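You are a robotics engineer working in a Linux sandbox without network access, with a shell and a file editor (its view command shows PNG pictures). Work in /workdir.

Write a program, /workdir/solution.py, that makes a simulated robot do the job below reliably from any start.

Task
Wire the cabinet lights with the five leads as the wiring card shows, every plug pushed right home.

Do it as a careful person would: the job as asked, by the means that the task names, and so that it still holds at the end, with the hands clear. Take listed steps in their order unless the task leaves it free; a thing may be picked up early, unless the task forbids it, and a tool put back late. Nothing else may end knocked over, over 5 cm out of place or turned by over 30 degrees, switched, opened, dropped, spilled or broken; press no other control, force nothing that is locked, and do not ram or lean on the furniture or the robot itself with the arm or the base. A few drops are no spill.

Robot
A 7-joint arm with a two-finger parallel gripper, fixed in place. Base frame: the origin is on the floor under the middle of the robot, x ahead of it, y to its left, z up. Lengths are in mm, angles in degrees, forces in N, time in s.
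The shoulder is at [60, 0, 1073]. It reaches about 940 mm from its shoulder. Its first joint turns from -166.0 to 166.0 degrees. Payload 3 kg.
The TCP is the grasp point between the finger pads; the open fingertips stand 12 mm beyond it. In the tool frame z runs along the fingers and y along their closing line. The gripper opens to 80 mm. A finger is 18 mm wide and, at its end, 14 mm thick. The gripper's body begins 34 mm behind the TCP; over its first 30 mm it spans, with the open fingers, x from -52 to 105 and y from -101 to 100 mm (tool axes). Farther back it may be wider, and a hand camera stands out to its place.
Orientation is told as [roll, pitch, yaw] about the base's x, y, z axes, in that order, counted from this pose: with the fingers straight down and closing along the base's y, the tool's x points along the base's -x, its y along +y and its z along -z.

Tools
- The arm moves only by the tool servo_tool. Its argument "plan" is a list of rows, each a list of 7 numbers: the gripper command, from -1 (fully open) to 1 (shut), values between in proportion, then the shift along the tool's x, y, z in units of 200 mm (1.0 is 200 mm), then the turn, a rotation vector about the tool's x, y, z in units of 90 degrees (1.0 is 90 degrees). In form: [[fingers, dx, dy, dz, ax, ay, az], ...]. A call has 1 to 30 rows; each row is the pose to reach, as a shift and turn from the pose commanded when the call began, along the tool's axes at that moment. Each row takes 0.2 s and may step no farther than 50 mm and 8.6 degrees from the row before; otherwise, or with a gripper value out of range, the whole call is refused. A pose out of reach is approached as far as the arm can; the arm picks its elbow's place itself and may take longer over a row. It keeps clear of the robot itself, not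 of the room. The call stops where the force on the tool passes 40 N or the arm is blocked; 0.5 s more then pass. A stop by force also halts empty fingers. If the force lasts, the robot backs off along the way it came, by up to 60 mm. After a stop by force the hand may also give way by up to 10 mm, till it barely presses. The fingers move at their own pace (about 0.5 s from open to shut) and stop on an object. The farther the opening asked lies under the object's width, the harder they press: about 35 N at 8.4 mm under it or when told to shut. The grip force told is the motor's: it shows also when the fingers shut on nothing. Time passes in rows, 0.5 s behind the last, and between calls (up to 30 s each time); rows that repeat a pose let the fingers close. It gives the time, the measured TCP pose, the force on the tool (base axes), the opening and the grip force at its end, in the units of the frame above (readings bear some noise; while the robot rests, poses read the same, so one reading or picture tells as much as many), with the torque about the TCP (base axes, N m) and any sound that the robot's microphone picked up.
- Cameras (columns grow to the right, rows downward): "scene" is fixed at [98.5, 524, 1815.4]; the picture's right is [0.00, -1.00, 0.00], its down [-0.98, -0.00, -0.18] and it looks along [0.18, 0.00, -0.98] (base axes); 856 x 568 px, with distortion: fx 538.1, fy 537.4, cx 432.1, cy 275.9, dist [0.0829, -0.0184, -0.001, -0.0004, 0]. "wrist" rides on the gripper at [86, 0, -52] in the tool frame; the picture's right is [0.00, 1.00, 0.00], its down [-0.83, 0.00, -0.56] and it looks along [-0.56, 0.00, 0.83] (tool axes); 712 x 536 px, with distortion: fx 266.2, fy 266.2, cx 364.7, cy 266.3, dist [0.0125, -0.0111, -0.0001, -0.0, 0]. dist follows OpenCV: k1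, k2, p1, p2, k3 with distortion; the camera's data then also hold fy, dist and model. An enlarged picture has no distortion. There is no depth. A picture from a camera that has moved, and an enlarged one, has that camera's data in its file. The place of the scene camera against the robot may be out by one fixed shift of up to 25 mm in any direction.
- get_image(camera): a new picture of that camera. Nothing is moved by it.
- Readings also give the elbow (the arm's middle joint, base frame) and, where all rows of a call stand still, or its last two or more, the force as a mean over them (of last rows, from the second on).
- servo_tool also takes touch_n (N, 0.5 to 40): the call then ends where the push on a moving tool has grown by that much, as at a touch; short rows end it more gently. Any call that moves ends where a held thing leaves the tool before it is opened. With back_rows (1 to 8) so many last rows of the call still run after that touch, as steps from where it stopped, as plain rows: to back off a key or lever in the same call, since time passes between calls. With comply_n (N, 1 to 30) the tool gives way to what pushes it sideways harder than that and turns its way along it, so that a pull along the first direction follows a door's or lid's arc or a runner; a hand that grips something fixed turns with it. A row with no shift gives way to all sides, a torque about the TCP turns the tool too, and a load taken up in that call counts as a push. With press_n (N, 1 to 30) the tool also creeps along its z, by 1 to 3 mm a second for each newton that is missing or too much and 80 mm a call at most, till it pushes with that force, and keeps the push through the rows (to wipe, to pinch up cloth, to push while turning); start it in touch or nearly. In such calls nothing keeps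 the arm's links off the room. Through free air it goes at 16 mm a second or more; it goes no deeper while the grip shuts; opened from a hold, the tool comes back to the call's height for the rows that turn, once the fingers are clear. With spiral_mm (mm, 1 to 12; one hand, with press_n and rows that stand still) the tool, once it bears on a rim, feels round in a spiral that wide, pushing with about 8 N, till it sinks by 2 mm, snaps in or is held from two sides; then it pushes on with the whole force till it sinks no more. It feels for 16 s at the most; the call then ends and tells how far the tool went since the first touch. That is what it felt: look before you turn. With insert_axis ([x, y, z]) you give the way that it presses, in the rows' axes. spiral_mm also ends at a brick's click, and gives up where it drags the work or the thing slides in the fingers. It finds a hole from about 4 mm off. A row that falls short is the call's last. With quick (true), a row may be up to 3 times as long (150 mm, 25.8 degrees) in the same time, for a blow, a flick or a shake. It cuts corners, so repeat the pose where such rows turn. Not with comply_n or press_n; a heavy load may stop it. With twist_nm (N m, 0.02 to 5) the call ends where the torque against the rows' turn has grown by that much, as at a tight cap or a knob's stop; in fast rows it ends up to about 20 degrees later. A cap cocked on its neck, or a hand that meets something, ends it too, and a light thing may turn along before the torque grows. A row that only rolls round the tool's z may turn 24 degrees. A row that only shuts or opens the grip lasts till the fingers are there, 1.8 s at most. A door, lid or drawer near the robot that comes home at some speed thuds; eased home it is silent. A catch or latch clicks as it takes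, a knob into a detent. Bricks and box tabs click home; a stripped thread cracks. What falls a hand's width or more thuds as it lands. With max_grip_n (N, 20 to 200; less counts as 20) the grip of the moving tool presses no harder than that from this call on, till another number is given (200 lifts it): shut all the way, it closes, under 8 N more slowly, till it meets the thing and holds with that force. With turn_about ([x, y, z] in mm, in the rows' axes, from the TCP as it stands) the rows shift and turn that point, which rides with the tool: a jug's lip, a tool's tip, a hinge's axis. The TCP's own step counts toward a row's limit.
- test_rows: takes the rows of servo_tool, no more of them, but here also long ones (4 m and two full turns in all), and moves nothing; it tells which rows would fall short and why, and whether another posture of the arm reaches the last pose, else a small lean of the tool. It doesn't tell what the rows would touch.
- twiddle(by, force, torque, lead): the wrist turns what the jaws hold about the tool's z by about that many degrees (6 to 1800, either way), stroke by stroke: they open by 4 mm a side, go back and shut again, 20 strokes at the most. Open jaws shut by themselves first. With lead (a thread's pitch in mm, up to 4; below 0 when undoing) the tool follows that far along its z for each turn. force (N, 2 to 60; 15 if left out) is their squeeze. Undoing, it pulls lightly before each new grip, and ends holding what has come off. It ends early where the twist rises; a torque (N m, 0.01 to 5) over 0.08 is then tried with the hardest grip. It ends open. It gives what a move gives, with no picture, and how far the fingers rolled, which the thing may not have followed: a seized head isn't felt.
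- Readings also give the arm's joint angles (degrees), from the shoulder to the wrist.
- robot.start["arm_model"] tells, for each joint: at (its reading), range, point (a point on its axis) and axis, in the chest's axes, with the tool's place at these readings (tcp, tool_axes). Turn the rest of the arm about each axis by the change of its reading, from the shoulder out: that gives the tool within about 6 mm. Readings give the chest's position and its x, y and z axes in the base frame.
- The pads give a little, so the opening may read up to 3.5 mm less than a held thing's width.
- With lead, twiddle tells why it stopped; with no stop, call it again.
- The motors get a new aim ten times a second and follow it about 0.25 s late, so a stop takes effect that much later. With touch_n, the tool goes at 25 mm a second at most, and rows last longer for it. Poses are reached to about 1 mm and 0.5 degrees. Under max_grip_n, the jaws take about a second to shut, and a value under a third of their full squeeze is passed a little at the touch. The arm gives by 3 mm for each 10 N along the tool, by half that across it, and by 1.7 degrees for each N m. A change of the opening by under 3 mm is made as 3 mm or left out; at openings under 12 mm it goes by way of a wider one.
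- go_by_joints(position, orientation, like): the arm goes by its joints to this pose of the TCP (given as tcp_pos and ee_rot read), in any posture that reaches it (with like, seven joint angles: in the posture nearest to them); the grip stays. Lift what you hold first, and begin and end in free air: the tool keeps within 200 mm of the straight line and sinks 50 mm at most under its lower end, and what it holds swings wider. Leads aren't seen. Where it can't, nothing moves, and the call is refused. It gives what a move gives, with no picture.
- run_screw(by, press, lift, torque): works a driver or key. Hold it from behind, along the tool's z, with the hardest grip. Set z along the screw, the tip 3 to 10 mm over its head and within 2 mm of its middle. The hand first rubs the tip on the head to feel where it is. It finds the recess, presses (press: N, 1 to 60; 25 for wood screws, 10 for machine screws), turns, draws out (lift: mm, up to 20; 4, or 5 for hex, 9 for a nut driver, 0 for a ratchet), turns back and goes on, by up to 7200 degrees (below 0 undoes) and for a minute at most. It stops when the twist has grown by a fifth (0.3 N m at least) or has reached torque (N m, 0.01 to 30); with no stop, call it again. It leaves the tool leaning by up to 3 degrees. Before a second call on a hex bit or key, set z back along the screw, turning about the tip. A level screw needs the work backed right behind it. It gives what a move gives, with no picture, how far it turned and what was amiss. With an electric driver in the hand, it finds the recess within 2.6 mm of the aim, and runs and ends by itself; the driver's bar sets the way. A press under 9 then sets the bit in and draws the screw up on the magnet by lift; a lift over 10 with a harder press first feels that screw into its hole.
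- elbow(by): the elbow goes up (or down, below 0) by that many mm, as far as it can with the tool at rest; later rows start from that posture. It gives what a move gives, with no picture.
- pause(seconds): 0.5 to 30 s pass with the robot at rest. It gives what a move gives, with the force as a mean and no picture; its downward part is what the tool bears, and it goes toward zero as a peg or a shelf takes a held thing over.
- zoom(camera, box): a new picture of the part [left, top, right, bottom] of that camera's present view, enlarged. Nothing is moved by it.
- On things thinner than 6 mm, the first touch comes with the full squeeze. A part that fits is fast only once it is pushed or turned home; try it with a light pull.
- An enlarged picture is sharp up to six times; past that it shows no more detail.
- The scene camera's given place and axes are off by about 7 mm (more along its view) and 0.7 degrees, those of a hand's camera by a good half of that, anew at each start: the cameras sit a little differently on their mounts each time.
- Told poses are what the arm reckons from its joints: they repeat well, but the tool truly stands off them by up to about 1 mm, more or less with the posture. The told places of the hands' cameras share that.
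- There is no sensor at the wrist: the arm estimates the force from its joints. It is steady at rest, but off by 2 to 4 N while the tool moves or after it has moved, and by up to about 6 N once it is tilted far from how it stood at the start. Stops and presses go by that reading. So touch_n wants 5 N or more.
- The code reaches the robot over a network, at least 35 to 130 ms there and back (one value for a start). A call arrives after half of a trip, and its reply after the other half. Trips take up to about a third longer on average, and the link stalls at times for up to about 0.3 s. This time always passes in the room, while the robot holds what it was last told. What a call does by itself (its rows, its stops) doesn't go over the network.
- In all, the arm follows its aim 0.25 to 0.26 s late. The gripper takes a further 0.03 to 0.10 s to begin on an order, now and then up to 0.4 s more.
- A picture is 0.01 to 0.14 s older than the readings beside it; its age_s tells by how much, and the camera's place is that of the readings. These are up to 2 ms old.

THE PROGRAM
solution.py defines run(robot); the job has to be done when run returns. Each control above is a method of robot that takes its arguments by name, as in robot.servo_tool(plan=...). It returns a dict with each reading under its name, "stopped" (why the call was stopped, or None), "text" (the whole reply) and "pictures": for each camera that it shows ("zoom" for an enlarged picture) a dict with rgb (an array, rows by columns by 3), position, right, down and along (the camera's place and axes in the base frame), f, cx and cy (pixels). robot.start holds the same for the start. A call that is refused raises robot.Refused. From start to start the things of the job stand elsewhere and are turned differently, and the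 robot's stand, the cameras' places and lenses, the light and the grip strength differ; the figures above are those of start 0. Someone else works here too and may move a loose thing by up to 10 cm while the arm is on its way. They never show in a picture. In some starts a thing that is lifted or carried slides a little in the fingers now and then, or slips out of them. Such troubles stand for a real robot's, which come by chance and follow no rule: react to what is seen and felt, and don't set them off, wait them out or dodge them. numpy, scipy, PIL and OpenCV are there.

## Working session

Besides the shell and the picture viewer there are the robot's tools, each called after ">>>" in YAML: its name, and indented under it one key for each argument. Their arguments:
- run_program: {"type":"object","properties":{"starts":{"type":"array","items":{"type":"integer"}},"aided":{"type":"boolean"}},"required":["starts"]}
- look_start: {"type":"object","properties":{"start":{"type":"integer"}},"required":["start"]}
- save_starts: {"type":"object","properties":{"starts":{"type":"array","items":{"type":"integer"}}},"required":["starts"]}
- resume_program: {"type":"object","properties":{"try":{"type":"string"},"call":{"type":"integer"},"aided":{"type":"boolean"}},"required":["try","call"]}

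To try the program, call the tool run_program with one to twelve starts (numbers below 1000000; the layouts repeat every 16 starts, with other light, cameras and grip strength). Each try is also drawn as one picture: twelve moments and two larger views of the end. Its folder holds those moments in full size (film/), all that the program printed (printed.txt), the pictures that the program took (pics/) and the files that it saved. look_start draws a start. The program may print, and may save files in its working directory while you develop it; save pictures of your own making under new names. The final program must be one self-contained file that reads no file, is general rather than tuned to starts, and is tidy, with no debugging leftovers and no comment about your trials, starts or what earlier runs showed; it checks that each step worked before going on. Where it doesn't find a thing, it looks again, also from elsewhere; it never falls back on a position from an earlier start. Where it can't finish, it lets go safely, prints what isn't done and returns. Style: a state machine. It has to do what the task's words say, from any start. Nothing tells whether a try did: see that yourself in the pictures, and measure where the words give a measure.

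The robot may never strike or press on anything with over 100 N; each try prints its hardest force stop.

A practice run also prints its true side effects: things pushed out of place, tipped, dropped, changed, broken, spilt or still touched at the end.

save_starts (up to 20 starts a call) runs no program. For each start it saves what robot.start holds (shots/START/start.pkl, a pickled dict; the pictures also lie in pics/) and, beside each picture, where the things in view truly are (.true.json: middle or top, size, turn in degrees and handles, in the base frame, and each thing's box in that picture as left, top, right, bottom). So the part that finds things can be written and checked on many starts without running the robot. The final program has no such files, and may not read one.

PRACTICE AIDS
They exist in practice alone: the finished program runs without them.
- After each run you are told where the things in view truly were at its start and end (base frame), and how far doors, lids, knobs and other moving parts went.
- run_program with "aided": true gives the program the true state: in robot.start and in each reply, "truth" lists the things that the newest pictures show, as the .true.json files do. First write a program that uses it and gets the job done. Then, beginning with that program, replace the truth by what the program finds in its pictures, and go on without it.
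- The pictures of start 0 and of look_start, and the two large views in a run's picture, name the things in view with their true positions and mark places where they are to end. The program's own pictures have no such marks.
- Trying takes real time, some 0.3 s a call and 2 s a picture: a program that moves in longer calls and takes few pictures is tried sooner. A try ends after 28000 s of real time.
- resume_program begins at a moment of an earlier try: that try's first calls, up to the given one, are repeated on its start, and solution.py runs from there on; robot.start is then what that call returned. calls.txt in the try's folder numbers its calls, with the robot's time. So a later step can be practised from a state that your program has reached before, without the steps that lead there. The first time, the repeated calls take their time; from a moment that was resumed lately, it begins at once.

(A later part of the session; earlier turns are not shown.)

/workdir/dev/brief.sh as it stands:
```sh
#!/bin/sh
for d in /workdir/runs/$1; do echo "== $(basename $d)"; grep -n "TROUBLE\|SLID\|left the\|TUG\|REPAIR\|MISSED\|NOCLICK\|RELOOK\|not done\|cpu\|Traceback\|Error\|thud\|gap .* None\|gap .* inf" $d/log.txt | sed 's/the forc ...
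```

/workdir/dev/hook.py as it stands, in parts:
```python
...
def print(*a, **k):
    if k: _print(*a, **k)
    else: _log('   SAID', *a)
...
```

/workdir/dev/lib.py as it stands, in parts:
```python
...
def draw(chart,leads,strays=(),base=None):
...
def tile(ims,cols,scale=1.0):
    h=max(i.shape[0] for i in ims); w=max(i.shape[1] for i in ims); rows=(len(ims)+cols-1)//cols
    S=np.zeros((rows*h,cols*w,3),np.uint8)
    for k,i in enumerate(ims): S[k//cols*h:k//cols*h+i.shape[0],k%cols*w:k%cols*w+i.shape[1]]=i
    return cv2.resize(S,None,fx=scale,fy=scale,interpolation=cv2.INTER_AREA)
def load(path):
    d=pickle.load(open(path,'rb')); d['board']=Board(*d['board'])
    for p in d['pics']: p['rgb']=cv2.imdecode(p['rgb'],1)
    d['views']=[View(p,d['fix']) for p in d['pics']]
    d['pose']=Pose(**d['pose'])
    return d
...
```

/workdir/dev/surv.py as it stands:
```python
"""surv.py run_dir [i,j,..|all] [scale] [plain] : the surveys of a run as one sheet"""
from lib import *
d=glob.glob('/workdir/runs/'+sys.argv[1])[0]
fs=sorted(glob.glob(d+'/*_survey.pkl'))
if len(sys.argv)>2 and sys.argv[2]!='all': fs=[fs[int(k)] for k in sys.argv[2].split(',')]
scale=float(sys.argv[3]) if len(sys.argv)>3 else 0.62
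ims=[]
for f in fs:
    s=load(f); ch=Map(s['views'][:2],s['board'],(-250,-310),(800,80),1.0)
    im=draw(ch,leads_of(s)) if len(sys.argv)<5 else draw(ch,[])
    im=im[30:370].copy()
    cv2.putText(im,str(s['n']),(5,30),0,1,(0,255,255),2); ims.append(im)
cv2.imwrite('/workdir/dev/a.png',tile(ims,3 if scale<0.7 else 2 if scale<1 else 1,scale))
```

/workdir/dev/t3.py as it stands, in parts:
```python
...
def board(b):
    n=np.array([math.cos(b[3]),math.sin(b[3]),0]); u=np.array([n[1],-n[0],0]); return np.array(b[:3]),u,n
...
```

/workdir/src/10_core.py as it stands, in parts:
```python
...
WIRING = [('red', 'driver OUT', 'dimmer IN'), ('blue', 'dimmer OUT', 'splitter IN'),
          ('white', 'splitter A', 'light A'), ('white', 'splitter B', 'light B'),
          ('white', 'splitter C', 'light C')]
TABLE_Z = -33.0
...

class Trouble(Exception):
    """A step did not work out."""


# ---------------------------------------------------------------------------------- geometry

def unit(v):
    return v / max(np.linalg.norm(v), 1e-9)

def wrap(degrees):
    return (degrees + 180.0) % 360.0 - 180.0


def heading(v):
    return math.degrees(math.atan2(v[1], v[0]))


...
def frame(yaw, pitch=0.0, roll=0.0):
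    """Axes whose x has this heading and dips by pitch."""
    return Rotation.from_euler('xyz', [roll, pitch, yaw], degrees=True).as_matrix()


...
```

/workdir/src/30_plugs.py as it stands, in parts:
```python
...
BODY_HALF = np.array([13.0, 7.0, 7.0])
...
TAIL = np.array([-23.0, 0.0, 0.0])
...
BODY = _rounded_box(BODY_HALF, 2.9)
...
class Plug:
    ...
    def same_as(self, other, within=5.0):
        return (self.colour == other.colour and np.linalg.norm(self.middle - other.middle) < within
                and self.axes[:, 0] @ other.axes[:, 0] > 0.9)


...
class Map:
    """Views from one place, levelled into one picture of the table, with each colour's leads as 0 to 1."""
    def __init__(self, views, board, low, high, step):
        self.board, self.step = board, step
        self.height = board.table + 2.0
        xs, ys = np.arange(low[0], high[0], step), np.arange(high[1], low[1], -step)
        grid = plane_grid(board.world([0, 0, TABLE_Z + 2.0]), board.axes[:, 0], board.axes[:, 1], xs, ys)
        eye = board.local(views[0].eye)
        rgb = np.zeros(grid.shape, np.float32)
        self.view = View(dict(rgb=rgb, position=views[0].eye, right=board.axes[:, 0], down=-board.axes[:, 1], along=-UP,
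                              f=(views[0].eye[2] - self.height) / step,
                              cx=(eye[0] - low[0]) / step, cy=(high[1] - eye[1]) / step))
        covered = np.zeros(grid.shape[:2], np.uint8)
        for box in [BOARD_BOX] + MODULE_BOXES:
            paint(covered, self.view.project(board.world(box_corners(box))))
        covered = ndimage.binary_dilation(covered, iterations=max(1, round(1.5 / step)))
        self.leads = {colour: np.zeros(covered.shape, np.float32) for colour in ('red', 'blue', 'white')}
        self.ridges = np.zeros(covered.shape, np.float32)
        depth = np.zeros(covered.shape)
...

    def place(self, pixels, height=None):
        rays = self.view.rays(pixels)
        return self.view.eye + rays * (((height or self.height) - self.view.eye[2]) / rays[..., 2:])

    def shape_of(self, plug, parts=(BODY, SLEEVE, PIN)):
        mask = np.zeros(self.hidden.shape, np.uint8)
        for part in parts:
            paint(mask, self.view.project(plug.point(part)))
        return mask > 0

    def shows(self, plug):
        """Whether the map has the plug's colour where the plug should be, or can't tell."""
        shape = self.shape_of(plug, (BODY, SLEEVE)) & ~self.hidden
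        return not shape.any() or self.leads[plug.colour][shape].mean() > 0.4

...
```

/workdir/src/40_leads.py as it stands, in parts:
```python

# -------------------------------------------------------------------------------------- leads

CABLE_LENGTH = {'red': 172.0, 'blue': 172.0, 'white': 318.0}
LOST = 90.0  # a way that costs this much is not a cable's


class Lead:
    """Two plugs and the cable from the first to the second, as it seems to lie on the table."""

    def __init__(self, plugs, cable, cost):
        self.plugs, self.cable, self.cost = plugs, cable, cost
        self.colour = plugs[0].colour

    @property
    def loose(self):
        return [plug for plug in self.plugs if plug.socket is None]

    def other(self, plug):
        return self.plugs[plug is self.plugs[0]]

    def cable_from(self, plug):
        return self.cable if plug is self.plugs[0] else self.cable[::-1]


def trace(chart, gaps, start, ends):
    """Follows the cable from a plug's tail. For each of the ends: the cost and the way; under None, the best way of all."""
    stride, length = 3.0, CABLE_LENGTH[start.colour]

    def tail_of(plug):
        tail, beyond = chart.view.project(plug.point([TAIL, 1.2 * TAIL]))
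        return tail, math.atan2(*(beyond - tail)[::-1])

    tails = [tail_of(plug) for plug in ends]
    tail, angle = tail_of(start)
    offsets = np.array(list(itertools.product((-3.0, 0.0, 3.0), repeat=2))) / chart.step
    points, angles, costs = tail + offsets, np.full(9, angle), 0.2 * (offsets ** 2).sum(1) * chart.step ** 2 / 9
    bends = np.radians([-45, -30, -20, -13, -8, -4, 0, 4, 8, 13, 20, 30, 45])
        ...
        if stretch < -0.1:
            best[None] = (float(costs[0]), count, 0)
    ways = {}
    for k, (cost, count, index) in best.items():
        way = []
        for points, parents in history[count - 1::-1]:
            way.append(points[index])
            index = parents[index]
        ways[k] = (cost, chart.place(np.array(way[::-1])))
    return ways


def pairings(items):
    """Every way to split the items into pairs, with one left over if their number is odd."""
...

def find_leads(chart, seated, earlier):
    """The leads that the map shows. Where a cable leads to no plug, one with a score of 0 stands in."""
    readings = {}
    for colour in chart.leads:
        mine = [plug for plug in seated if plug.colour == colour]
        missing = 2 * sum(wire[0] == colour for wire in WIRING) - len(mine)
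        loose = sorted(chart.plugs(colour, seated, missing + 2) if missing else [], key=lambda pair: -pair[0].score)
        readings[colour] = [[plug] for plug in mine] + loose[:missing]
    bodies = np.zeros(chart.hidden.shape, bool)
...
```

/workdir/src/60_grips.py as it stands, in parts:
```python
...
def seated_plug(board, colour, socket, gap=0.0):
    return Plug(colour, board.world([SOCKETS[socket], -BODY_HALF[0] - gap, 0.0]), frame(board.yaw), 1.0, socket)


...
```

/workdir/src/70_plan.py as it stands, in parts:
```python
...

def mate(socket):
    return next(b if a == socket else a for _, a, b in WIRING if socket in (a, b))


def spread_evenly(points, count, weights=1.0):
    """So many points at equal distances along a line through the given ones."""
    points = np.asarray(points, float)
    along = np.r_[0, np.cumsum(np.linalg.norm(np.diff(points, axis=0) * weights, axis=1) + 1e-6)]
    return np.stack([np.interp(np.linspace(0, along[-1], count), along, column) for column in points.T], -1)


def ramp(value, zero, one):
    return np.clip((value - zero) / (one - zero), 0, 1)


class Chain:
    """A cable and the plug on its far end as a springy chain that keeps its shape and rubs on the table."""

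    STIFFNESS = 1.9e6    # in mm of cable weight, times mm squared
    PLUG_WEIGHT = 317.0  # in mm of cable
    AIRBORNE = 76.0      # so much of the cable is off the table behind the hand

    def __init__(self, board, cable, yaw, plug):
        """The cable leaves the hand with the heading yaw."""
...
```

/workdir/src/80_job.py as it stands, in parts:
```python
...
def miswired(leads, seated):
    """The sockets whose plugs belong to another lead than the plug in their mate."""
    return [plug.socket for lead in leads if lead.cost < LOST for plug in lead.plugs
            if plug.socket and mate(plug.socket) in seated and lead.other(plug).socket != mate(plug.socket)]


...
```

View /workdir/dev/a.png

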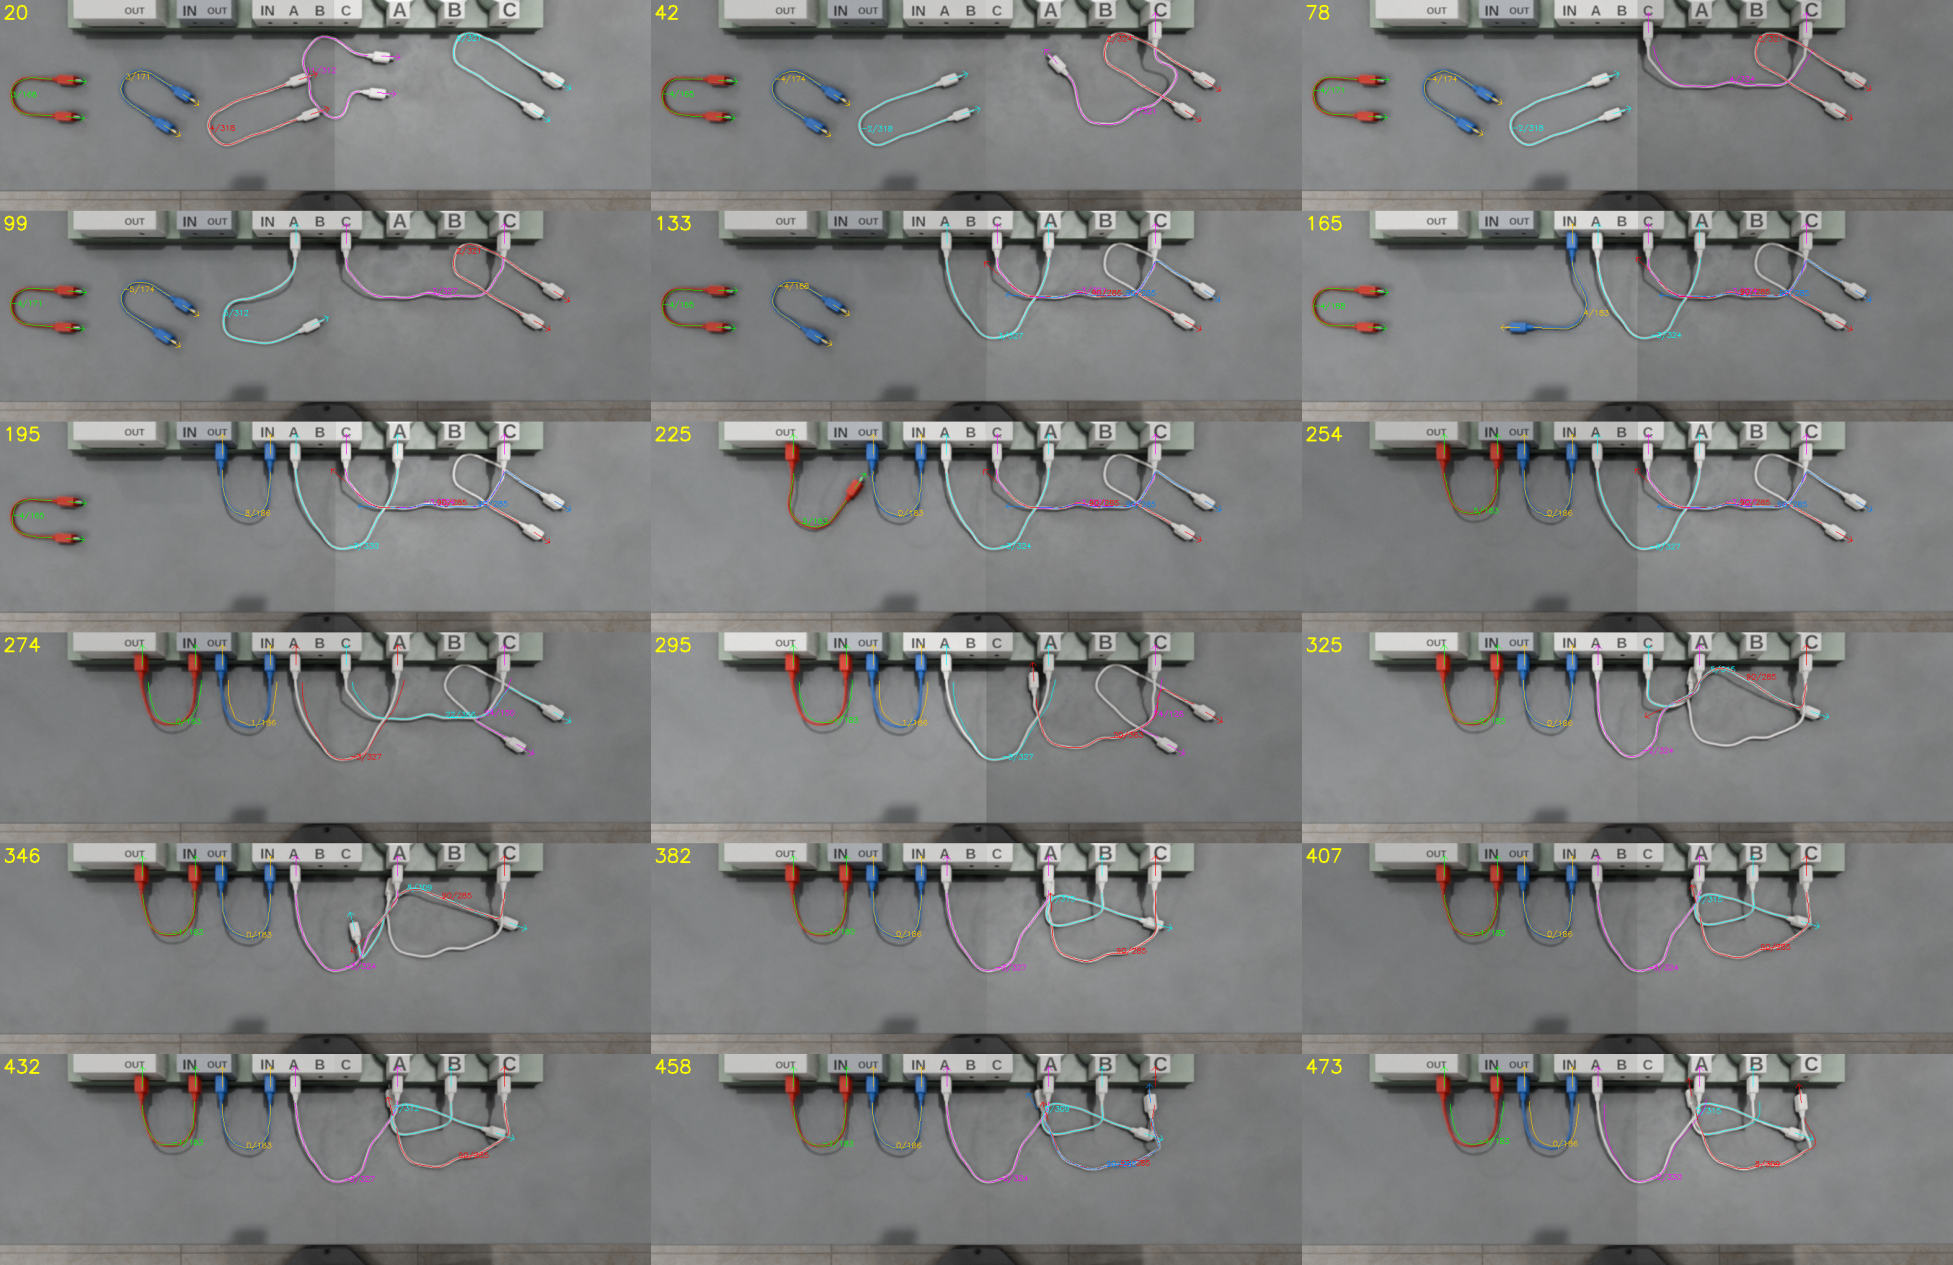

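```bash
cd /workdir && grep -n "limit\|blocked" runs/011_start1/log.txt runs/011_start9/log.txt | cut -c1-260; sed -n '1,12p;294,352p' runs/011_start1/log.txt | cut -c1-215; sed -n '436,470p' runs/011_start1/log.txt | cut -c1-215
```

```text
runs/011_start1/log.txt:331:      #440 stopped=stopped in row 1: the force on the tool passed its limit at 138 N (the readings are from after the stop) heard=None F=[-0.9, 1.5, -0.4] w=13.7
runs/011_start1/log.txt:339:      #445 stopped=stopped in row 3: the force on the tool passed its limit at 49 N (the readings are from after the stop) heard=None F=[5.2, 2.8, -8.4] w=20.9
runs/011_start1/log.txt:340:   TROUBLE survey Trouble('rising: stopped in row 3: the force on the tool passed its limit at 49 N (the readings are from after the stop); the commanded pose is now the measured one')
runs/011_start1/log.txt:341:   SAID survey: rising: stopped in row 3: the force on the tool passed its limit at 49 N (the readings are from after the stop); the commanded pose is now the measured one
runs/011_start9/log.txt:284:      #318 stopped=stopped in row 12: the force on the tool passed its limit at 40 N (the readings are from after the stop) heard=None F=[-1.0, 0.1, -0.4] w=13.2
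#0 t=0 find_board
   board [271.3, 617.9, 772.4] 45.0 fix [-4.2, -0.8, -0.0, 0.4, 0.1, -0.1] miss 0.16
#16 t=23 survey
   lead c3 L168 r[-136.4, -80.0, -26.0] h-4 d0 s0.83 | r[-139.3, -138.4, -26.0] h-4 d0 s0.82
   lead c3 L171 b[18.0, -152.2, -26.0] h-34 d0 s0.86 | b[47.6, -102.7, -26.0] h-34 d0 s0.85
   lead c12 L312 w[357.3, -99.8, -26.0] h-4 d0 s0.87 | w[364.3, -41.4, -26.0] h-4 d0 s0.84
   lead c9 L321 w[607.6, -128.5, -26.0] h-34 d0 s0.86 | w[640.3, -79.0, -26.0] h-30 d0 s0.83
   lead c5 L318 w[251.5, -134.4, -26.0] h19 d0 s0.80 | w[232.7, -79.0, -26.0] h19 d0 s0.72
#20 t=28 choose
   step w[357.3, -99.8, -26.0] h-4 d0 s0.87 -> light C [[545.0, -115.0, 1.0]] c6.9
#20 t=28 approach
   plug w[357.2, -102.0, -26.2] h-6 d-0 s1.00
#382 t=659 choose
   step w[558.2, -80.0, -26.0] h-15 d0 s0.71 -> splitter B [] c3.4
#382 t=659 approach
   plug w[557.1, -81.6, -25.8] h-17 d0 s0.89
#387 t=670 pick
   width 13.7 yaw -62 lean [0.0, 0.0, 0.0]
#390 t=674 carry
      #391 stopped=stopped in row 3: touch heard=None F=[4.3, 2.8, -5.4] w=13.7
   TROUBLE carry Trouble("carrying: stopped in row 3: the force on the tool changed by as much as was asked; the commanded pose now lies on the row's line, as far along as the tool got")
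   SAID carry: carrying: stopped in row 3: the force on the tool changed by as much as was asked; the commanded pose now lies on the row's line, as far along as the tool got
#391 t=676 recover
#394 t=680 survey
   RELOOK 3
   lead c7 L315 w[465.0, -13.0, 0.0] h90 d-0 s1.00 [light B] | w[552.2, -77.0, -26.0] h-15 d0 s0.75
   lead c90 L285 w[545.0, -13.0, 0.0] h90 d-0 s1.00 [light C] | w[385.5, -45.8, -31.0] h104 d-0 s0.00
   cpu 10.4
#407 t=699 choose
   step w[552.2, -77.0, -26.0] h-15 d0 s0.75 -> splitter B [] c3.1
#407 t=699 approach
   plug w[551.5, -78.8, -25.7] h-17 d-0 s0.94
#412 t=709 pick
   width 13.3 yaw -62 lean [7.0, 4.0, 0.0]
#415 t=713 carry
      #416 stopped=stopped in row 4: touch heard=None F=[0.9, -0.3, -4.5] w=14.0
   TROUBLE carry Trouble("carrying: stopped in row 4: the force on the tool changed by as much as was asked; the commanded pose now lies on the row's line, as far along as the tool got")
   SAID carry: carrying: stopped in row 4: the force on the tool changed by as much as was asked; the commanded pose now lies on the row's line, as far along as the tool got
#416 t=716 recover
#419 t=720 survey
   RELOOK 3
   lead c7 L312 w[465.0, -13.0, 0.0] h90 d-0 s1.00 [light B] | w[547.3, -78.0, -26.0] h-19 d0 s0.61
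   lead c90 L285 w[545.0, -13.0, 0.0] h90 d-0 s1.00 [light C] | w[382.8, -47.6, -31.0] h105 d-0 s0.00
   cpu 11.4
#432 t=740 choose
   step w[547.3, -78.0, -26.0] h-19 d0 s0.61 -> splitter B [] c3.2
#432 t=740 approach
   plug w[546.0, -78.4, -24.9] h-17 d2 s0.93
#437 t=751 pick
      #440 stopped=stopped in row 1: the force on the tool passed its limit at 138 N (the readings are from after the stop) heard=None F=[-0.9, 1.5, -0.4] w=13.7
   width 13.7 yaw -62 lean [3.0, -5.0, 0.0]
#440 t=755 carry
      #441 stopped=stopped in row 3: touch heard=None F=[3.0, 2.0, -6.3] w=13.0
   TROUBLE carry Trouble("carrying: stopped in row 3: the force on the tool changed by as much as was asked; the commanded pose now lies on the row's line, as far along as the tool got")
   SAID carry: carrying: stopped in row 3: the force on the tool changed by as much as was asked; the commanded pose now lies on the row's line, as far along as the tool got
#441 t=758 recover
#444 t=762 survey
      #445 stopped=stopped in row 3: the force on the tool passed its limit at 49 N (the readings are from after the stop) heard=None F=[5.2, 2.8, -8.4] w=20.9
   TROUBLE survey Trouble('rising: stopped in row 3: the force on the tool passed its limit at 49 N (the readings are from after the stop); the commanded pose is now the measured one')
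   SAID survey: rising: stopped in row 3: the force on the tool passed its limit at 49 N (the readings are from after the stop); the commanded pose is now the measured one
#445 t=764 recover
#445 t=764 survey
      #446 stopped=None heard=pop F=[-0.3, -1.1, -0.7] w=20.2
   RELOOK 3
   lead c0 L309 w[465.0, -13.0, 0.0] h90 d-0 s1.00 [light B] | w[543.3, -79.0, -26.0] h-19 d0 s0.68
   lead c90 L285 w[545.0, -13.0, 0.0] h90 d-0 s1.00 [light C] | w[389.5, -55.8, -31.0] h107 d-0 s0.00
   lead c90 L285 w[552.2, -29.5, -26.0] h94 d-0 s0.87 | w[372.8, -38.9, -31.0] h121 d-0 s0.00
   cpu 10.5
#458 t=784 choose
#458 t=784 inspect
   gap light C inf
#586 t=1012 recover
#586 t=1012 survey
   lead c2 L333 w[370.2, -39.4, -26.0] h94 d-0 s0.64 | w[293.0, -34.5, -26.0] h-34 d0 s0.56
#590 t=1016 choose
   TUG white [[335.0, -140.0, 0.0], [455.0, -200.0, 0.0]] c4.8
#590 t=1016 tug
   cable ([0.0, -1.5, 0.0], 0.0)
      #595 stopped=stopped in row 5: touch heard=None F=[-1.4, 0.8, 3.2] w=15.8
#598 t=1036 survey
   RELOOK 3
   lead c21 L228 w[231.0, -13.0, 0.0] h90 d-0 s1.00 [splitter A] | w[336.5, -97.8, -26.0] h90 d-0 s0.78
   lead c17 L339 w[385.0, -13.0, 0.0] h90 d-0 s1.00 [light A] | w[381.1, -95.8, -26.0] h101 d-0 s0.55
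   cpu 10.0
#611 t=1054 choose
   REPAIR unplug light A
#611 t=1054 unplug
      #617 stopped=None heard=pop F=[2.4, 2.0, 0.1] w=13.0
#617 t=1068 recover
      #619 stopped=stopped in row 3: touch heard=None F=[1.8, 1.0, 0.7] w=13.0
#620 t=1073 survey
   lead c2 L270 w[231.0, -13.0, 0.0] h90 d-0 s1.00 [splitter A] | w[336.6, -97.8, -26.0] h90 d-0 s0.71
   lead c8 L303 w[385.0, -61.2, -26.0] h60 d-0 s0.86 | w[378.1, -96.8, -26.0] h112 d-0 s0.44
#624 t=1077 choose
   step w[336.6, -97.8, -26.0] h90 d-0 s0.71 -> light A [] c1.5
#624 t=1077 approach
   plug w[337.2, -100.2, -25.1] h91 d-0 s0.82
#629 t=1087 pick
   width 13.3 yaw 46 lean [0.0, 0.0, 0.0]
#632 t=1091 carry
#633 t=1098 align
   held [-0.7, 0.0, 9.5] tip[-23.7, 0.0, 9.2] rot[0.0, -1.0, 0.0] s0.82 seen [-0.8, -0.0, 9.6] tip[-23.8, 0.1, 9.3] rot[0.0, -1.0, 0.0] s1.00
   width 13.0 F [-0.0, -0.6, -0.8] roll 0 hole [-0.0, 0.0, -0.1]
#634 t=1098 enter
      #636 stopped=stopped in row 5: touch heard=None F=[-0.4, 1.9, 0.7] w=13.0
   depth 0.0 False F [-1.6, 1.1, 0.7] MISSED 
```

```bash
cd /workdir/dev && python3 surv.py 011_start9 && sed -n '190,300p' ../runs/011_start9/log.txt | grep -v "^#.*\(choose\|survey\)" | cut -c1-190
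```

```text
      #192 stopped=stopped in row 11: touch heard=snap F=[-3.9, -3.6, 0.0] w=13.2
   depth 10.4 True F [-2.0, -1.6, -1.6]  
#193 t=355 release
   gap driver OUT -0.2
   lead c7 L321 w[682.8, 15.1, -26.0] h-30 d0 s0.77 | w[714.5, 63.5, -26.0] h-30 d0 s0.69
   step w[682.8, 15.1, -26.0] h-30 d0 s0.77 -> light A [[667.3, -62.0, 0.0], [455.0, -115.0, 0.0]] c11.1
#201 t=363 approach
   plug w[681.1, 12.8, -25.3] h-32 d1 s1.00
#206 t=374 pick
   width 13.2 yaw -77 lean [8.0, 2.0, 0.0]
#209 t=378 carry
#211 t=400 align
   held [-0.5, -0.0, 8.5] tip[-23.3, 0.0, 5.7] rot[0.0, -7.0, 0.0] s1.00 seen [-0.2, -0.1, 8.8] tip[-23.0, -0.1, 5.8] rot[-0.0, -8.0, -0.0] s0.96
   width 13.2 F [0.1, -0.8, -0.7] roll 0 hole [0.0, -0.0, -0.4]
#212 t=400 enter
      #214 stopped=stopped in row 6: touch heard=None F=[-2.7, 0.6, 0.0] w=13.2
   depth 0.6 False F [-2.3, -1.5, 0.0] MISSED 
#214 t=403 back_out
#216 t=406 align
   held [-0.2, -0.1, 8.8] tip[-23.0, -0.1, 5.8] rot[-0.0, -8.0, -0.0] s0.96 seen [0.3, -0.2, 9.1] tip[-22.4, -0.1, 5.5] rot[-0.0, -9.0, 0.0] s0.92
   width 13.2 F [0.4, -1.0, -1.3] roll 0 hole [-0.0, 0.0, -0.3]
#217 t=406 enter
      #219 stopped=stopped in row 8: touch heard=None F=[-0.7, 0.1, -1.0] w=13.2
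   depth 3.4 False F [-0.6, -0.4, -1.0]  
#219 t=409 push
      #220 stopped=stopped in row 12: touch heard=snap F=[-2.0, -0.5, 1.9] w=13.2
   depth 9.4 True F [-0.6, -0.6, -0.5]  
#221 t=413 release
   gap light A 0.2
   RELOOK 3
   lead c6 L294 w[307.0, -13.0, 0.0] h90 d-0 s1.00 [splitter C] | w[558.2, -81.9, -26.0] h-38 d0 s0.82
   cpu 9.3
   REPAIR unplug splitter C
#237 t=433 unplug
      #243 stopped=None heard=pop F=[-1.9, 0.3, -2.0] w=13.2
#243 t=447 recover
   lead c7 L294 w[297.0, -46.3, -26.0] h109 d-0 s0.94 | w[560.1, -82.9, -26.0] h-41 d0 s0.83
   TUG white [[476.0, -87.0, 0.0], [506.0, -147.0, 0.0]] c3.2
#250 t=455 tug
   cable ([-0.1, 1.5, 0.0], 0.0)
      #255 stopped=stopped in row 5: touch heard=None F=[-2.2, -1.7, 2.5] w=16.2
      #257 stopped=stopped in row 5: touch heard=None F=[3.3, 0.4, -0.3] w=3.4
   lead c5 L327 w[545.0, -13.0, 0.0] h90 d-0 s1.00 [light C] | w[310.8, -42.3, -26.0] h128 d-0 s0.93
   lead c18 L273 w[385.0, -13.0, 0.0] h90 d-0 s1.00 [light A] | w[554.2, -78.9, -26.0] h64 d-0 s0.87
   step w[310.8, -42.3, -26.0] h128 d-0 s0.93 -> splitter C [] c0.7
#262 t=475 approach
   plug w[310.2, -43.4, -25.3] h128 d0 s0.98
#268 t=485 pick
   width 13.2 yaw 83 lean [0.0, 0.0, 0.0]
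#271 t=489 carry
#272 t=494 align
   held [-0.8, 0.0, 9.9] tip[-23.8, 0.0, 10.0] rot[0.0, 0.0, 0.0] s0.98 seen [-0.6, -0.1, 10.4] tip[-23.6, -0.1, 10.5] rot[0.0, 0.0, 0.0] s0.92
   width 13.2 F [-0.1, -1.3, -0.9] roll 0 hole [0.1, -0.0, -0.2]
#273 t=494 enter
   depth 4.6 False F [-0.8, -5.9, 0.6]  
#275 t=498 push
      #276 stopped=stopped in row 10: touch heard=snap F=[-2.8, -0.3, -2.0] w=13.2
   depth 10.5 True F [-1.5, -2.1, -2.3]  
#277 t=502 release
   gap splitter C 0.3
   RELOOK 3
   lead c90 L285 w[385.0, -13.0, 0.0] h90 d-0 s1.00 [light A] | w[589.3, 136.4, -31.0] h50 d-0 s0.00
   lead c90 L285 w[554.2, -78.9, -26.0] h64 d-0 s0.90 | w[300.4, -34.2, -31.0] h125 d-0 s0.00
   cpu 9.4
   TUG white [[526.0, -114.0, 0.0], [526.0, -144.0, 0.0]] c1.5
#292 t=520 tug
   cable ([0.3, 0.4, 0.0], 24.000000000000014)
   lead c10 L315 w[385.0, -13.0, 0.0] h90 d-0 s1.00 [light A] | w[560.2, -113.6, -26.0] h52 d-0 s0.91
   step w[560.2, -113.6, -26.0] h52 d-0 s0.91 -> splitter A [] c0.0
#304 t=541 approach
   plug w[559.7, -113.5, -26.6] h54 d-1 s0.99
#309 t=550 pick
   width 13.2 yaw 9 lean [0.0, 0.0, 0.0]
#312 t=553 carry
#313 t=570 align
   held [-0.6, 0.0, 9.7] tip[-23.6, 0.0, 9.4] rot[0.0, -1.0, 0.0] s0.99 seen [-0.8, 0.0, 9.5] tip[-23.8, 0.0, 9.1] rot[-0.0, -1.0, -0.0] s0.91
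   width 13.2 F [-0.1, -0.1, -0.9] roll 0 hole [0.1, 0.0, -2.7]
#314 t=570 enter
      #316 stopped=stopped in row 9: touch heard=None F=[-2.2, -1.3, -0.2] w=13.2
   depth 1.8 False F [-0.6, -2.5, -0.2]  
#316 t=574 push
      #317 stopped=stopped in row 7: touch heard=None F=[-4.5, -5.1, 1.6] w=13.2
      #318 stopped=stopped in row 12: the force on the tool passed its limit at 40 N (the readings are from after the stop) heard=None F=[-1.0, 0.1, -0.4] w=13.2
   depth 7.4 False F [0.3, -2.7, 0.4] MISSED NOCLICK
#319 t=580 back_out
#321 t=583 align
   held [-0.8, 0.0, 9.5] tip[-23.8, 0.0, 9.1] rot[-0.0, -1.0, -0.0] s0.91 seen [1.5, -0.2, 8.3] tip[-21.4, -0.2, 6.3] rot[-0.0, -5.0, 0.0] s0.97 SLID
   width 13.2 F [-0.4, 0.5, -1.8] roll 0 hole [-0.2, 0.0, 1.6]
#322 t=583 enter
   depth 3.8 False F [0.4, -8.8, -2.5]  
#324 t=587 push
      #325 stopped=stopped in row 10: touch heard=snap F=[-3.3, -6.0, -1.8] w=13.2
   depth 8.2 True F [0.5, -7.6, -0.5]  
#326 t=590 release
   gap splitter A 1.5
   RELOOK 3
   lead c90 L285 w[385.0, -13.0, 0.0] h90 d-0 s1.00 [light A] | w[172.0, 150.8, -31.0] h138 d-0 s0.00
   lead c90 L285 w[231.0, -13.0, 0.0] h90 d-0 s1.00 [splitter A] | w[11.3, 149.7, -31.0] h149 d-0 s0.00
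```

View /workdir/dev/a.png

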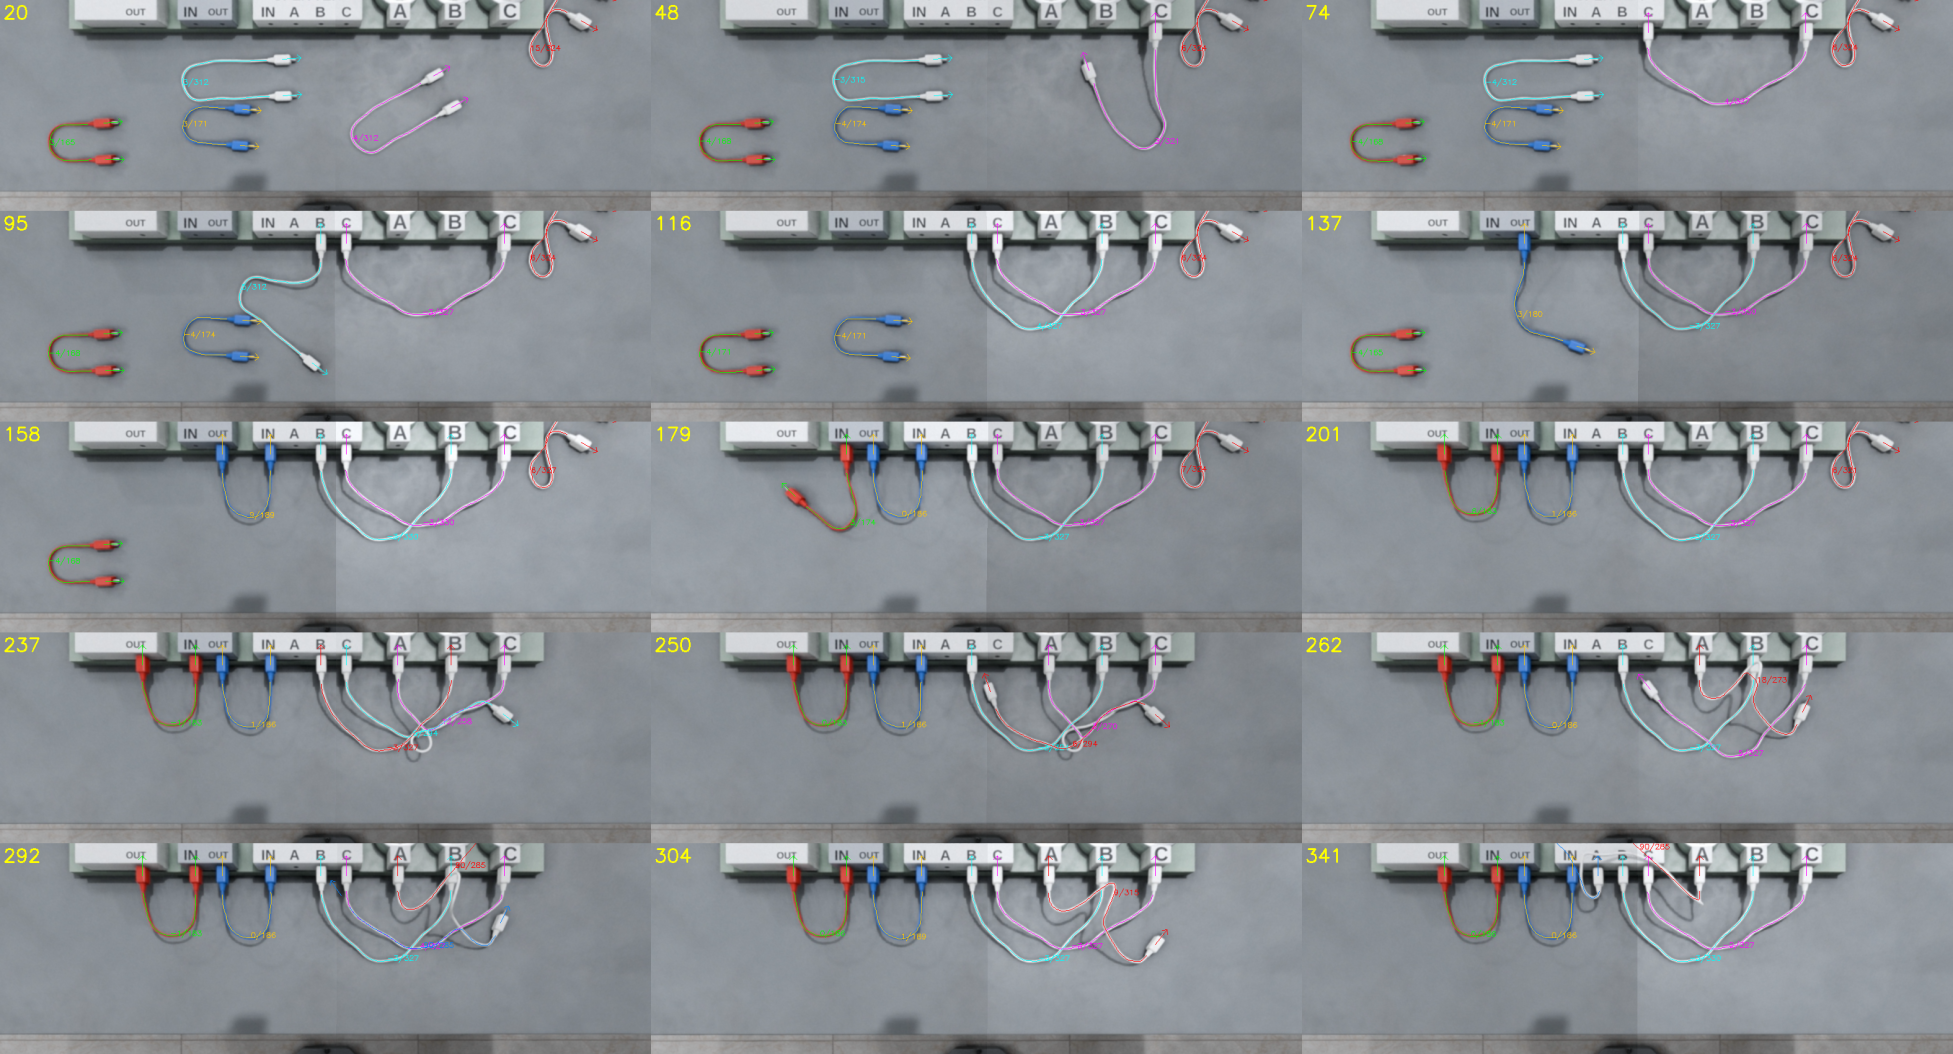

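```bash
cd /workdir && mkdir -p dev/old && cp -r src dev/old/src_011 && python3 - <<'EOF'
p='src/10_core.py'; s=open(p).read()
s=s.replace('''def wrap(degrees):''','''def ramp(value, zero, one):
    return np.clip((value - zero) / (one - zero), 0, 1)


def wrap(degrees):''')
s=s.replace('''class Trouble(Exception):
    """A step did not work out."""
''','''class Trouble(Exception):
    """A step did not work out."""


def mate(socket):
    return next(b if a == socket else a for _, a, b in WIRING if socket in (a, b))
''')
open(p,'w').write(s)

p='src/30_plugs.py'; s=open(p).read()
s=s.replace('''    def place(self, pixels, height=None):
        rays = self.view.rays(pixels)
        return self.view.eye + rays * (((height or self.height) - self.view.eye[2]) / rays[..., 2:])
''','''    def place(self, pixels, height):
        rays = self.view.rays(pixels)
        return self.view.eye + rays * ((height - self.view.eye[2]) / rays[..., 2])[..., None]
''')
s=s.replace('''        self.height = board.table + 2.0
''','')
s=s.replace("f=(views[0].eye[2] - self.height) / step,","f=(views[0].eye[2] - grid[0, 0, 2]) / step,")
open(p,'w').write(s)

p='src/40_leads.py'; s=open(p).read()
head='''

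# -------------------------------------------------------------------------------------- leads

CABLE_LENGTH = {'red': 172.0, 'blue': 172.0, 'white': 318.0}
STRIDE = 3.0  # between the points of a cable
CLEAR = 25.0  # a way that costs less is surely a cable's
LOST = 90.0   # a way that costs this much is not


class Lead:
    """Two plugs and the cable from the first to the second."""

    def __init__(self, plugs, cable, cost):
        self.plugs, self.cable, self.cost = plugs, cable, cost
        self.colour = plugs[0].colour

    @classmethod
    def on_map(cls, chart, plugs, pixels, cost):
        """The cable lies on the table, but for where it hangs from a seated plug."""
        along = STRIDE * np.arange(len(pixels))
        raised = np.max([ramp(way, 130, 15) * bool(plug.socket) for plug, way in zip(plugs, (along, along[::-1]))], axis=0)
        return cls(plugs, chart.place(pixels, chart.board.table + 2.0 - raised * (TABLE_Z + 2.0)), cost)

    @property
    def loose(self):
        return [plug for plug in self.plugs if plug.socket is None]

    def other(self, plug):
        return self.plugs[plug is self.plugs[0]]

    def cable_from(self, plug):
        return self.cable if plug is self.plugs[0] else self.cable[::-1]


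'''
tr=s[s.index("def trace("):s.index("def find_leads(")]
tr=tr.replace("stride, length = 3.0, CABLE_LENGTH[start.colour]","length = CABLE_LENGTH[start.colour]").replace("stride","STRIDE")
tr=tr.replace("ways[k] = (cost, chart.place(np.array(way[::-1])))","ways[k] = (cost, np.array(way[::-1]))")
tr=tr.replace("For each of the ends: the cost and the way; under None, the best way of all.","For each end: the cost and the pixels; under None, the best way of all.")
tail='''def likely_pair(a, b, earlier):
    """By how much two plugs are taken for one lead's because they were so before."""
    if a.socket and b.socket == mate(a.socket):
        return 45.0
    return 8.0 * any(a.same_as(p) and b.same_as(q) for lead in earlier for p, q in (lead.plugs, lead.plugs[::-1]))


def link_plugs(chart, gaps, groups, earlier, whole):
    """The leads among plugs of one colour; a group holds one plug's readings. whole tells that no plug is missing."""
    leads = []
    plugs = [(k, plug, 25 * (options[0].score - plug.score)) for k, options in enumerate(groups)
             for plug in options if plug.score > options[0].score - 0.25]
    # Leads that lie as before come first, and are then taken out so that no other way follows their cables.
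    for (k, a, _), (j, b, _) in itertools.combinations(plugs, 2):
        if k != j and likely_pair(a, b, earlier) and {k, j} <= {entry[0] for entry in plugs}:
            cost, pixels = trace(chart, gaps, a, [b])[0]
            if cost < CLEAR:
                leads.append(Lead.on_map(chart, (a, b), pixels, cost))
                plugs = [entry for entry in plugs if entry[0] not in (k, j)]
                line = cv2.polylines(np.zeros(gaps.shape, np.uint8), [np.round(pixels).astype(np.int32)], False, 1, round(6 / chart.step))
                gaps = np.maximum(gaps, 0.7 * line)
    links, open_ends = {}, {}
    for k, plug, doubt in plugs:
        ends = [entry for entry in plugs if entry[0] != k]
        ways = trace(chart, gaps, plug, [entry[1] for entry in ends])
        open_ends.setdefault(k, ways[None][1])
        for index, (j, other, their_doubt) in enumerate(ends):
            lead = Lead.on_map(chart, (plug, other), ways[index][1], ways[index][0] + doubt + their_doubt)
            links.setdefault((min(k, j), max(k, j)), []).append((min(lead.cost, LOST) - likely_pair(plug, other, earlier), lead))
    links = {pair: min(options, key=lambda option: option[0]) for pair, options in links.items()}
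    for pair in min(pairings(list(open_ends)), key=lambda pairs: sum(links[pair][0] for pair in pairs)):
        cost, lead = links[pair]
        ends = [groups[k][0] for k in pair]
        if lead.cost >= LOST:
            halves = [open_ends[k][:round(CABLE_LENGTH[lead.colour] / STRIDE / 2)] for k in pair]
            lead = Lead.on_map(chart, ends, np.vstack([halves[0], halves[1][::-1]]), LOST - 1.0)
        if cost < LOST or (whole and len(links) == 1 and min(plug.score for plug in ends) > 0.6):
            leads.append(lead)
            for k in pair:
                del open_ends[k]
    for k, pixels in open_ends.items():
        before, end = chart.place(pixels[[-4, -1]], chart.board.table + BODY_HALF[2])
        axes = frame(heading(end - before))
        leads.append(Lead.on_map(chart, (groups[k][0], Plug(groups[k][0].colour, end - axes @ TAIL, axes)), pixels, LOST))
    return leads


def find_leads(chart, seated, earlier):
    """The leads that the map shows. Where a cable leads to no plug, one with a score of 0 stands in."""
    counts, readings = collections.Counter(colour for colour, *_ in WIRING), {}
    for colour, count in counts.items():
        mine = [plug for plug in seated if plug.colour == colour]
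        missing = 2 * count - len(mine)
        loose = sorted(chart.plugs(colour, seated, missing + 2) if missing else [], key=lambda pair: -pair[0].score)
        readings[colour] = [[plug] for plug in mine] + loose[:missing]
    bodies = np.zeros(chart.hidden.shape, bool)
    for options in itertools.chain(*readings.values()):
        bodies |= chart.shape_of(options[0], (BODY,))
    leads = []
    for colour, groups in readings.items():
        others = np.max([lead for name, lead in chart.leads.items() if name != colour], axis=0)
        cables = np.maximum(chart.leads[colour], 0.8 * chart.ridges * (colour == 'white'))
        gaps = 1.6 * (1 - np.clip(cv2.GaussianBlur(cables, (0, 0), 0.8 / chart.step) / 0.85, 0, 1))
        gaps = np.where(chart.hidden | bodies, 0.6, np.minimum(gaps, 1.6 - cv2.dilate(others, np.ones((3, 3)))))
        leads += link_plugs(chart, gaps, groups, earlier, len(groups) == 2 * counts[colour])
    return leads
'''
open(p,'w').write(head+tr+tail)

p='src/70_plan.py'; s=open(p).read()
s=s[:s.index("def mate(")]+s[s.index("def spread_evenly("):]
s=s[:s.index("def ramp(")]+s[s.index("class Chain:"):]
open(p,'w').write(s)
EOF
cd dev && cat > t14.py <<'EOF'
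"""replays the surveys of runs through the present find_leads"""
from lib import *
import multiprocessing as mp
def replay(d):
    out=[]; earlier=[]; ims=[]
    for f in sorted(glob.glob(d+'/*_survey.pkl'))[:int(sys.argv[2])]:
        s=load(f); b=s['board']; t=time.time()
        ch=Map(s['views'][:2],b,(-300,-310),(860,140),1.0)
        seated={k:seated_plug(b,c,k) for k,c in s['seated'].items()}
        leads=find_leads(ch,list(seated.values()),earlier); earlier=leads
        bad=miswired(leads,seated) or len(leads)!=5 or max(l.cost for l in leads)>25
        if bad:
            out.append(f"{f[14:]} wrong={miswired(leads,seated)} {[(l.colour[0],round(l.cost)) for l in leads]} t{time.time()-t:.1f}")
            im=draw(ch,leads)[70:420,350:1100].copy(); cv2.putText(im,f[18:-11],(5,330),0,0.8,(0,255,255),2); ims.append(im)
    return out,ims
with mp.Pool(2) as pool: R=pool.map(replay,sorted(glob.glob('/workdir/runs/'+sys.argv[1])))
for o,_ in R: print('\n'.join(o)) if o else None
ims=[i for _,x in R for i in x][:15]
if ims: cv2.imwrite('a.png',tile(ims,3,0.8))
EOF
time OMP_NUM_THREADS=1 python3 t14.py '01[01]_*' 15
```

```text
011_start1/0325_survey.pkl wrong=[] [('r', 6), ('b', 8), ('w', 22), ('w', 24), ('w', 90)] t2.8
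011_start1/0346_survey.pkl wrong=[] [('r', 6), ('b', 8), ('w', 5), ('w', 40), ('w', 90)] t3.1
011_start1/0382_survey.pkl wrong=[] [('r', 6), ('b', 7), ('w', 5), ('w', 7), ('w', 90)] t2.9
011_start1/0407_survey.pkl wrong=[] [('r', 7), ('b', 8), ('w', 4), ('w', 11), ('w', 90)] t2.6
011_start9/0237_survey.pkl wrong=[] [('r', 7), ('b', 9), ('w', 5), ('w', 7), ('w', 40)] t2.9
011_start9/0250_survey.pkl wrong=[] [('r', 7), ('b', 10), ('w', 4), ('w', 21), ('w', 30)] t2.9
011_start9/0262_survey.pkl wrong=[] [('r', 7), ('b', 10), ('w', 5), ('w', 6), ('w', 90), ('w', 90)] t3.3
011_start9/0292_survey.pkl wrong=[] [('r', 7), ('b', 8), ('w', 5), ('w', 6), ('w', 89)] t2.9
011_start9/0341_survey.pkl wrong=[] [('r', 7), ('b', 9), ('w', 5), ('w', 7), ('w', 89)] t1.6
real	4m11.738s
user	6m37.351s
sys	0m6.126s
```

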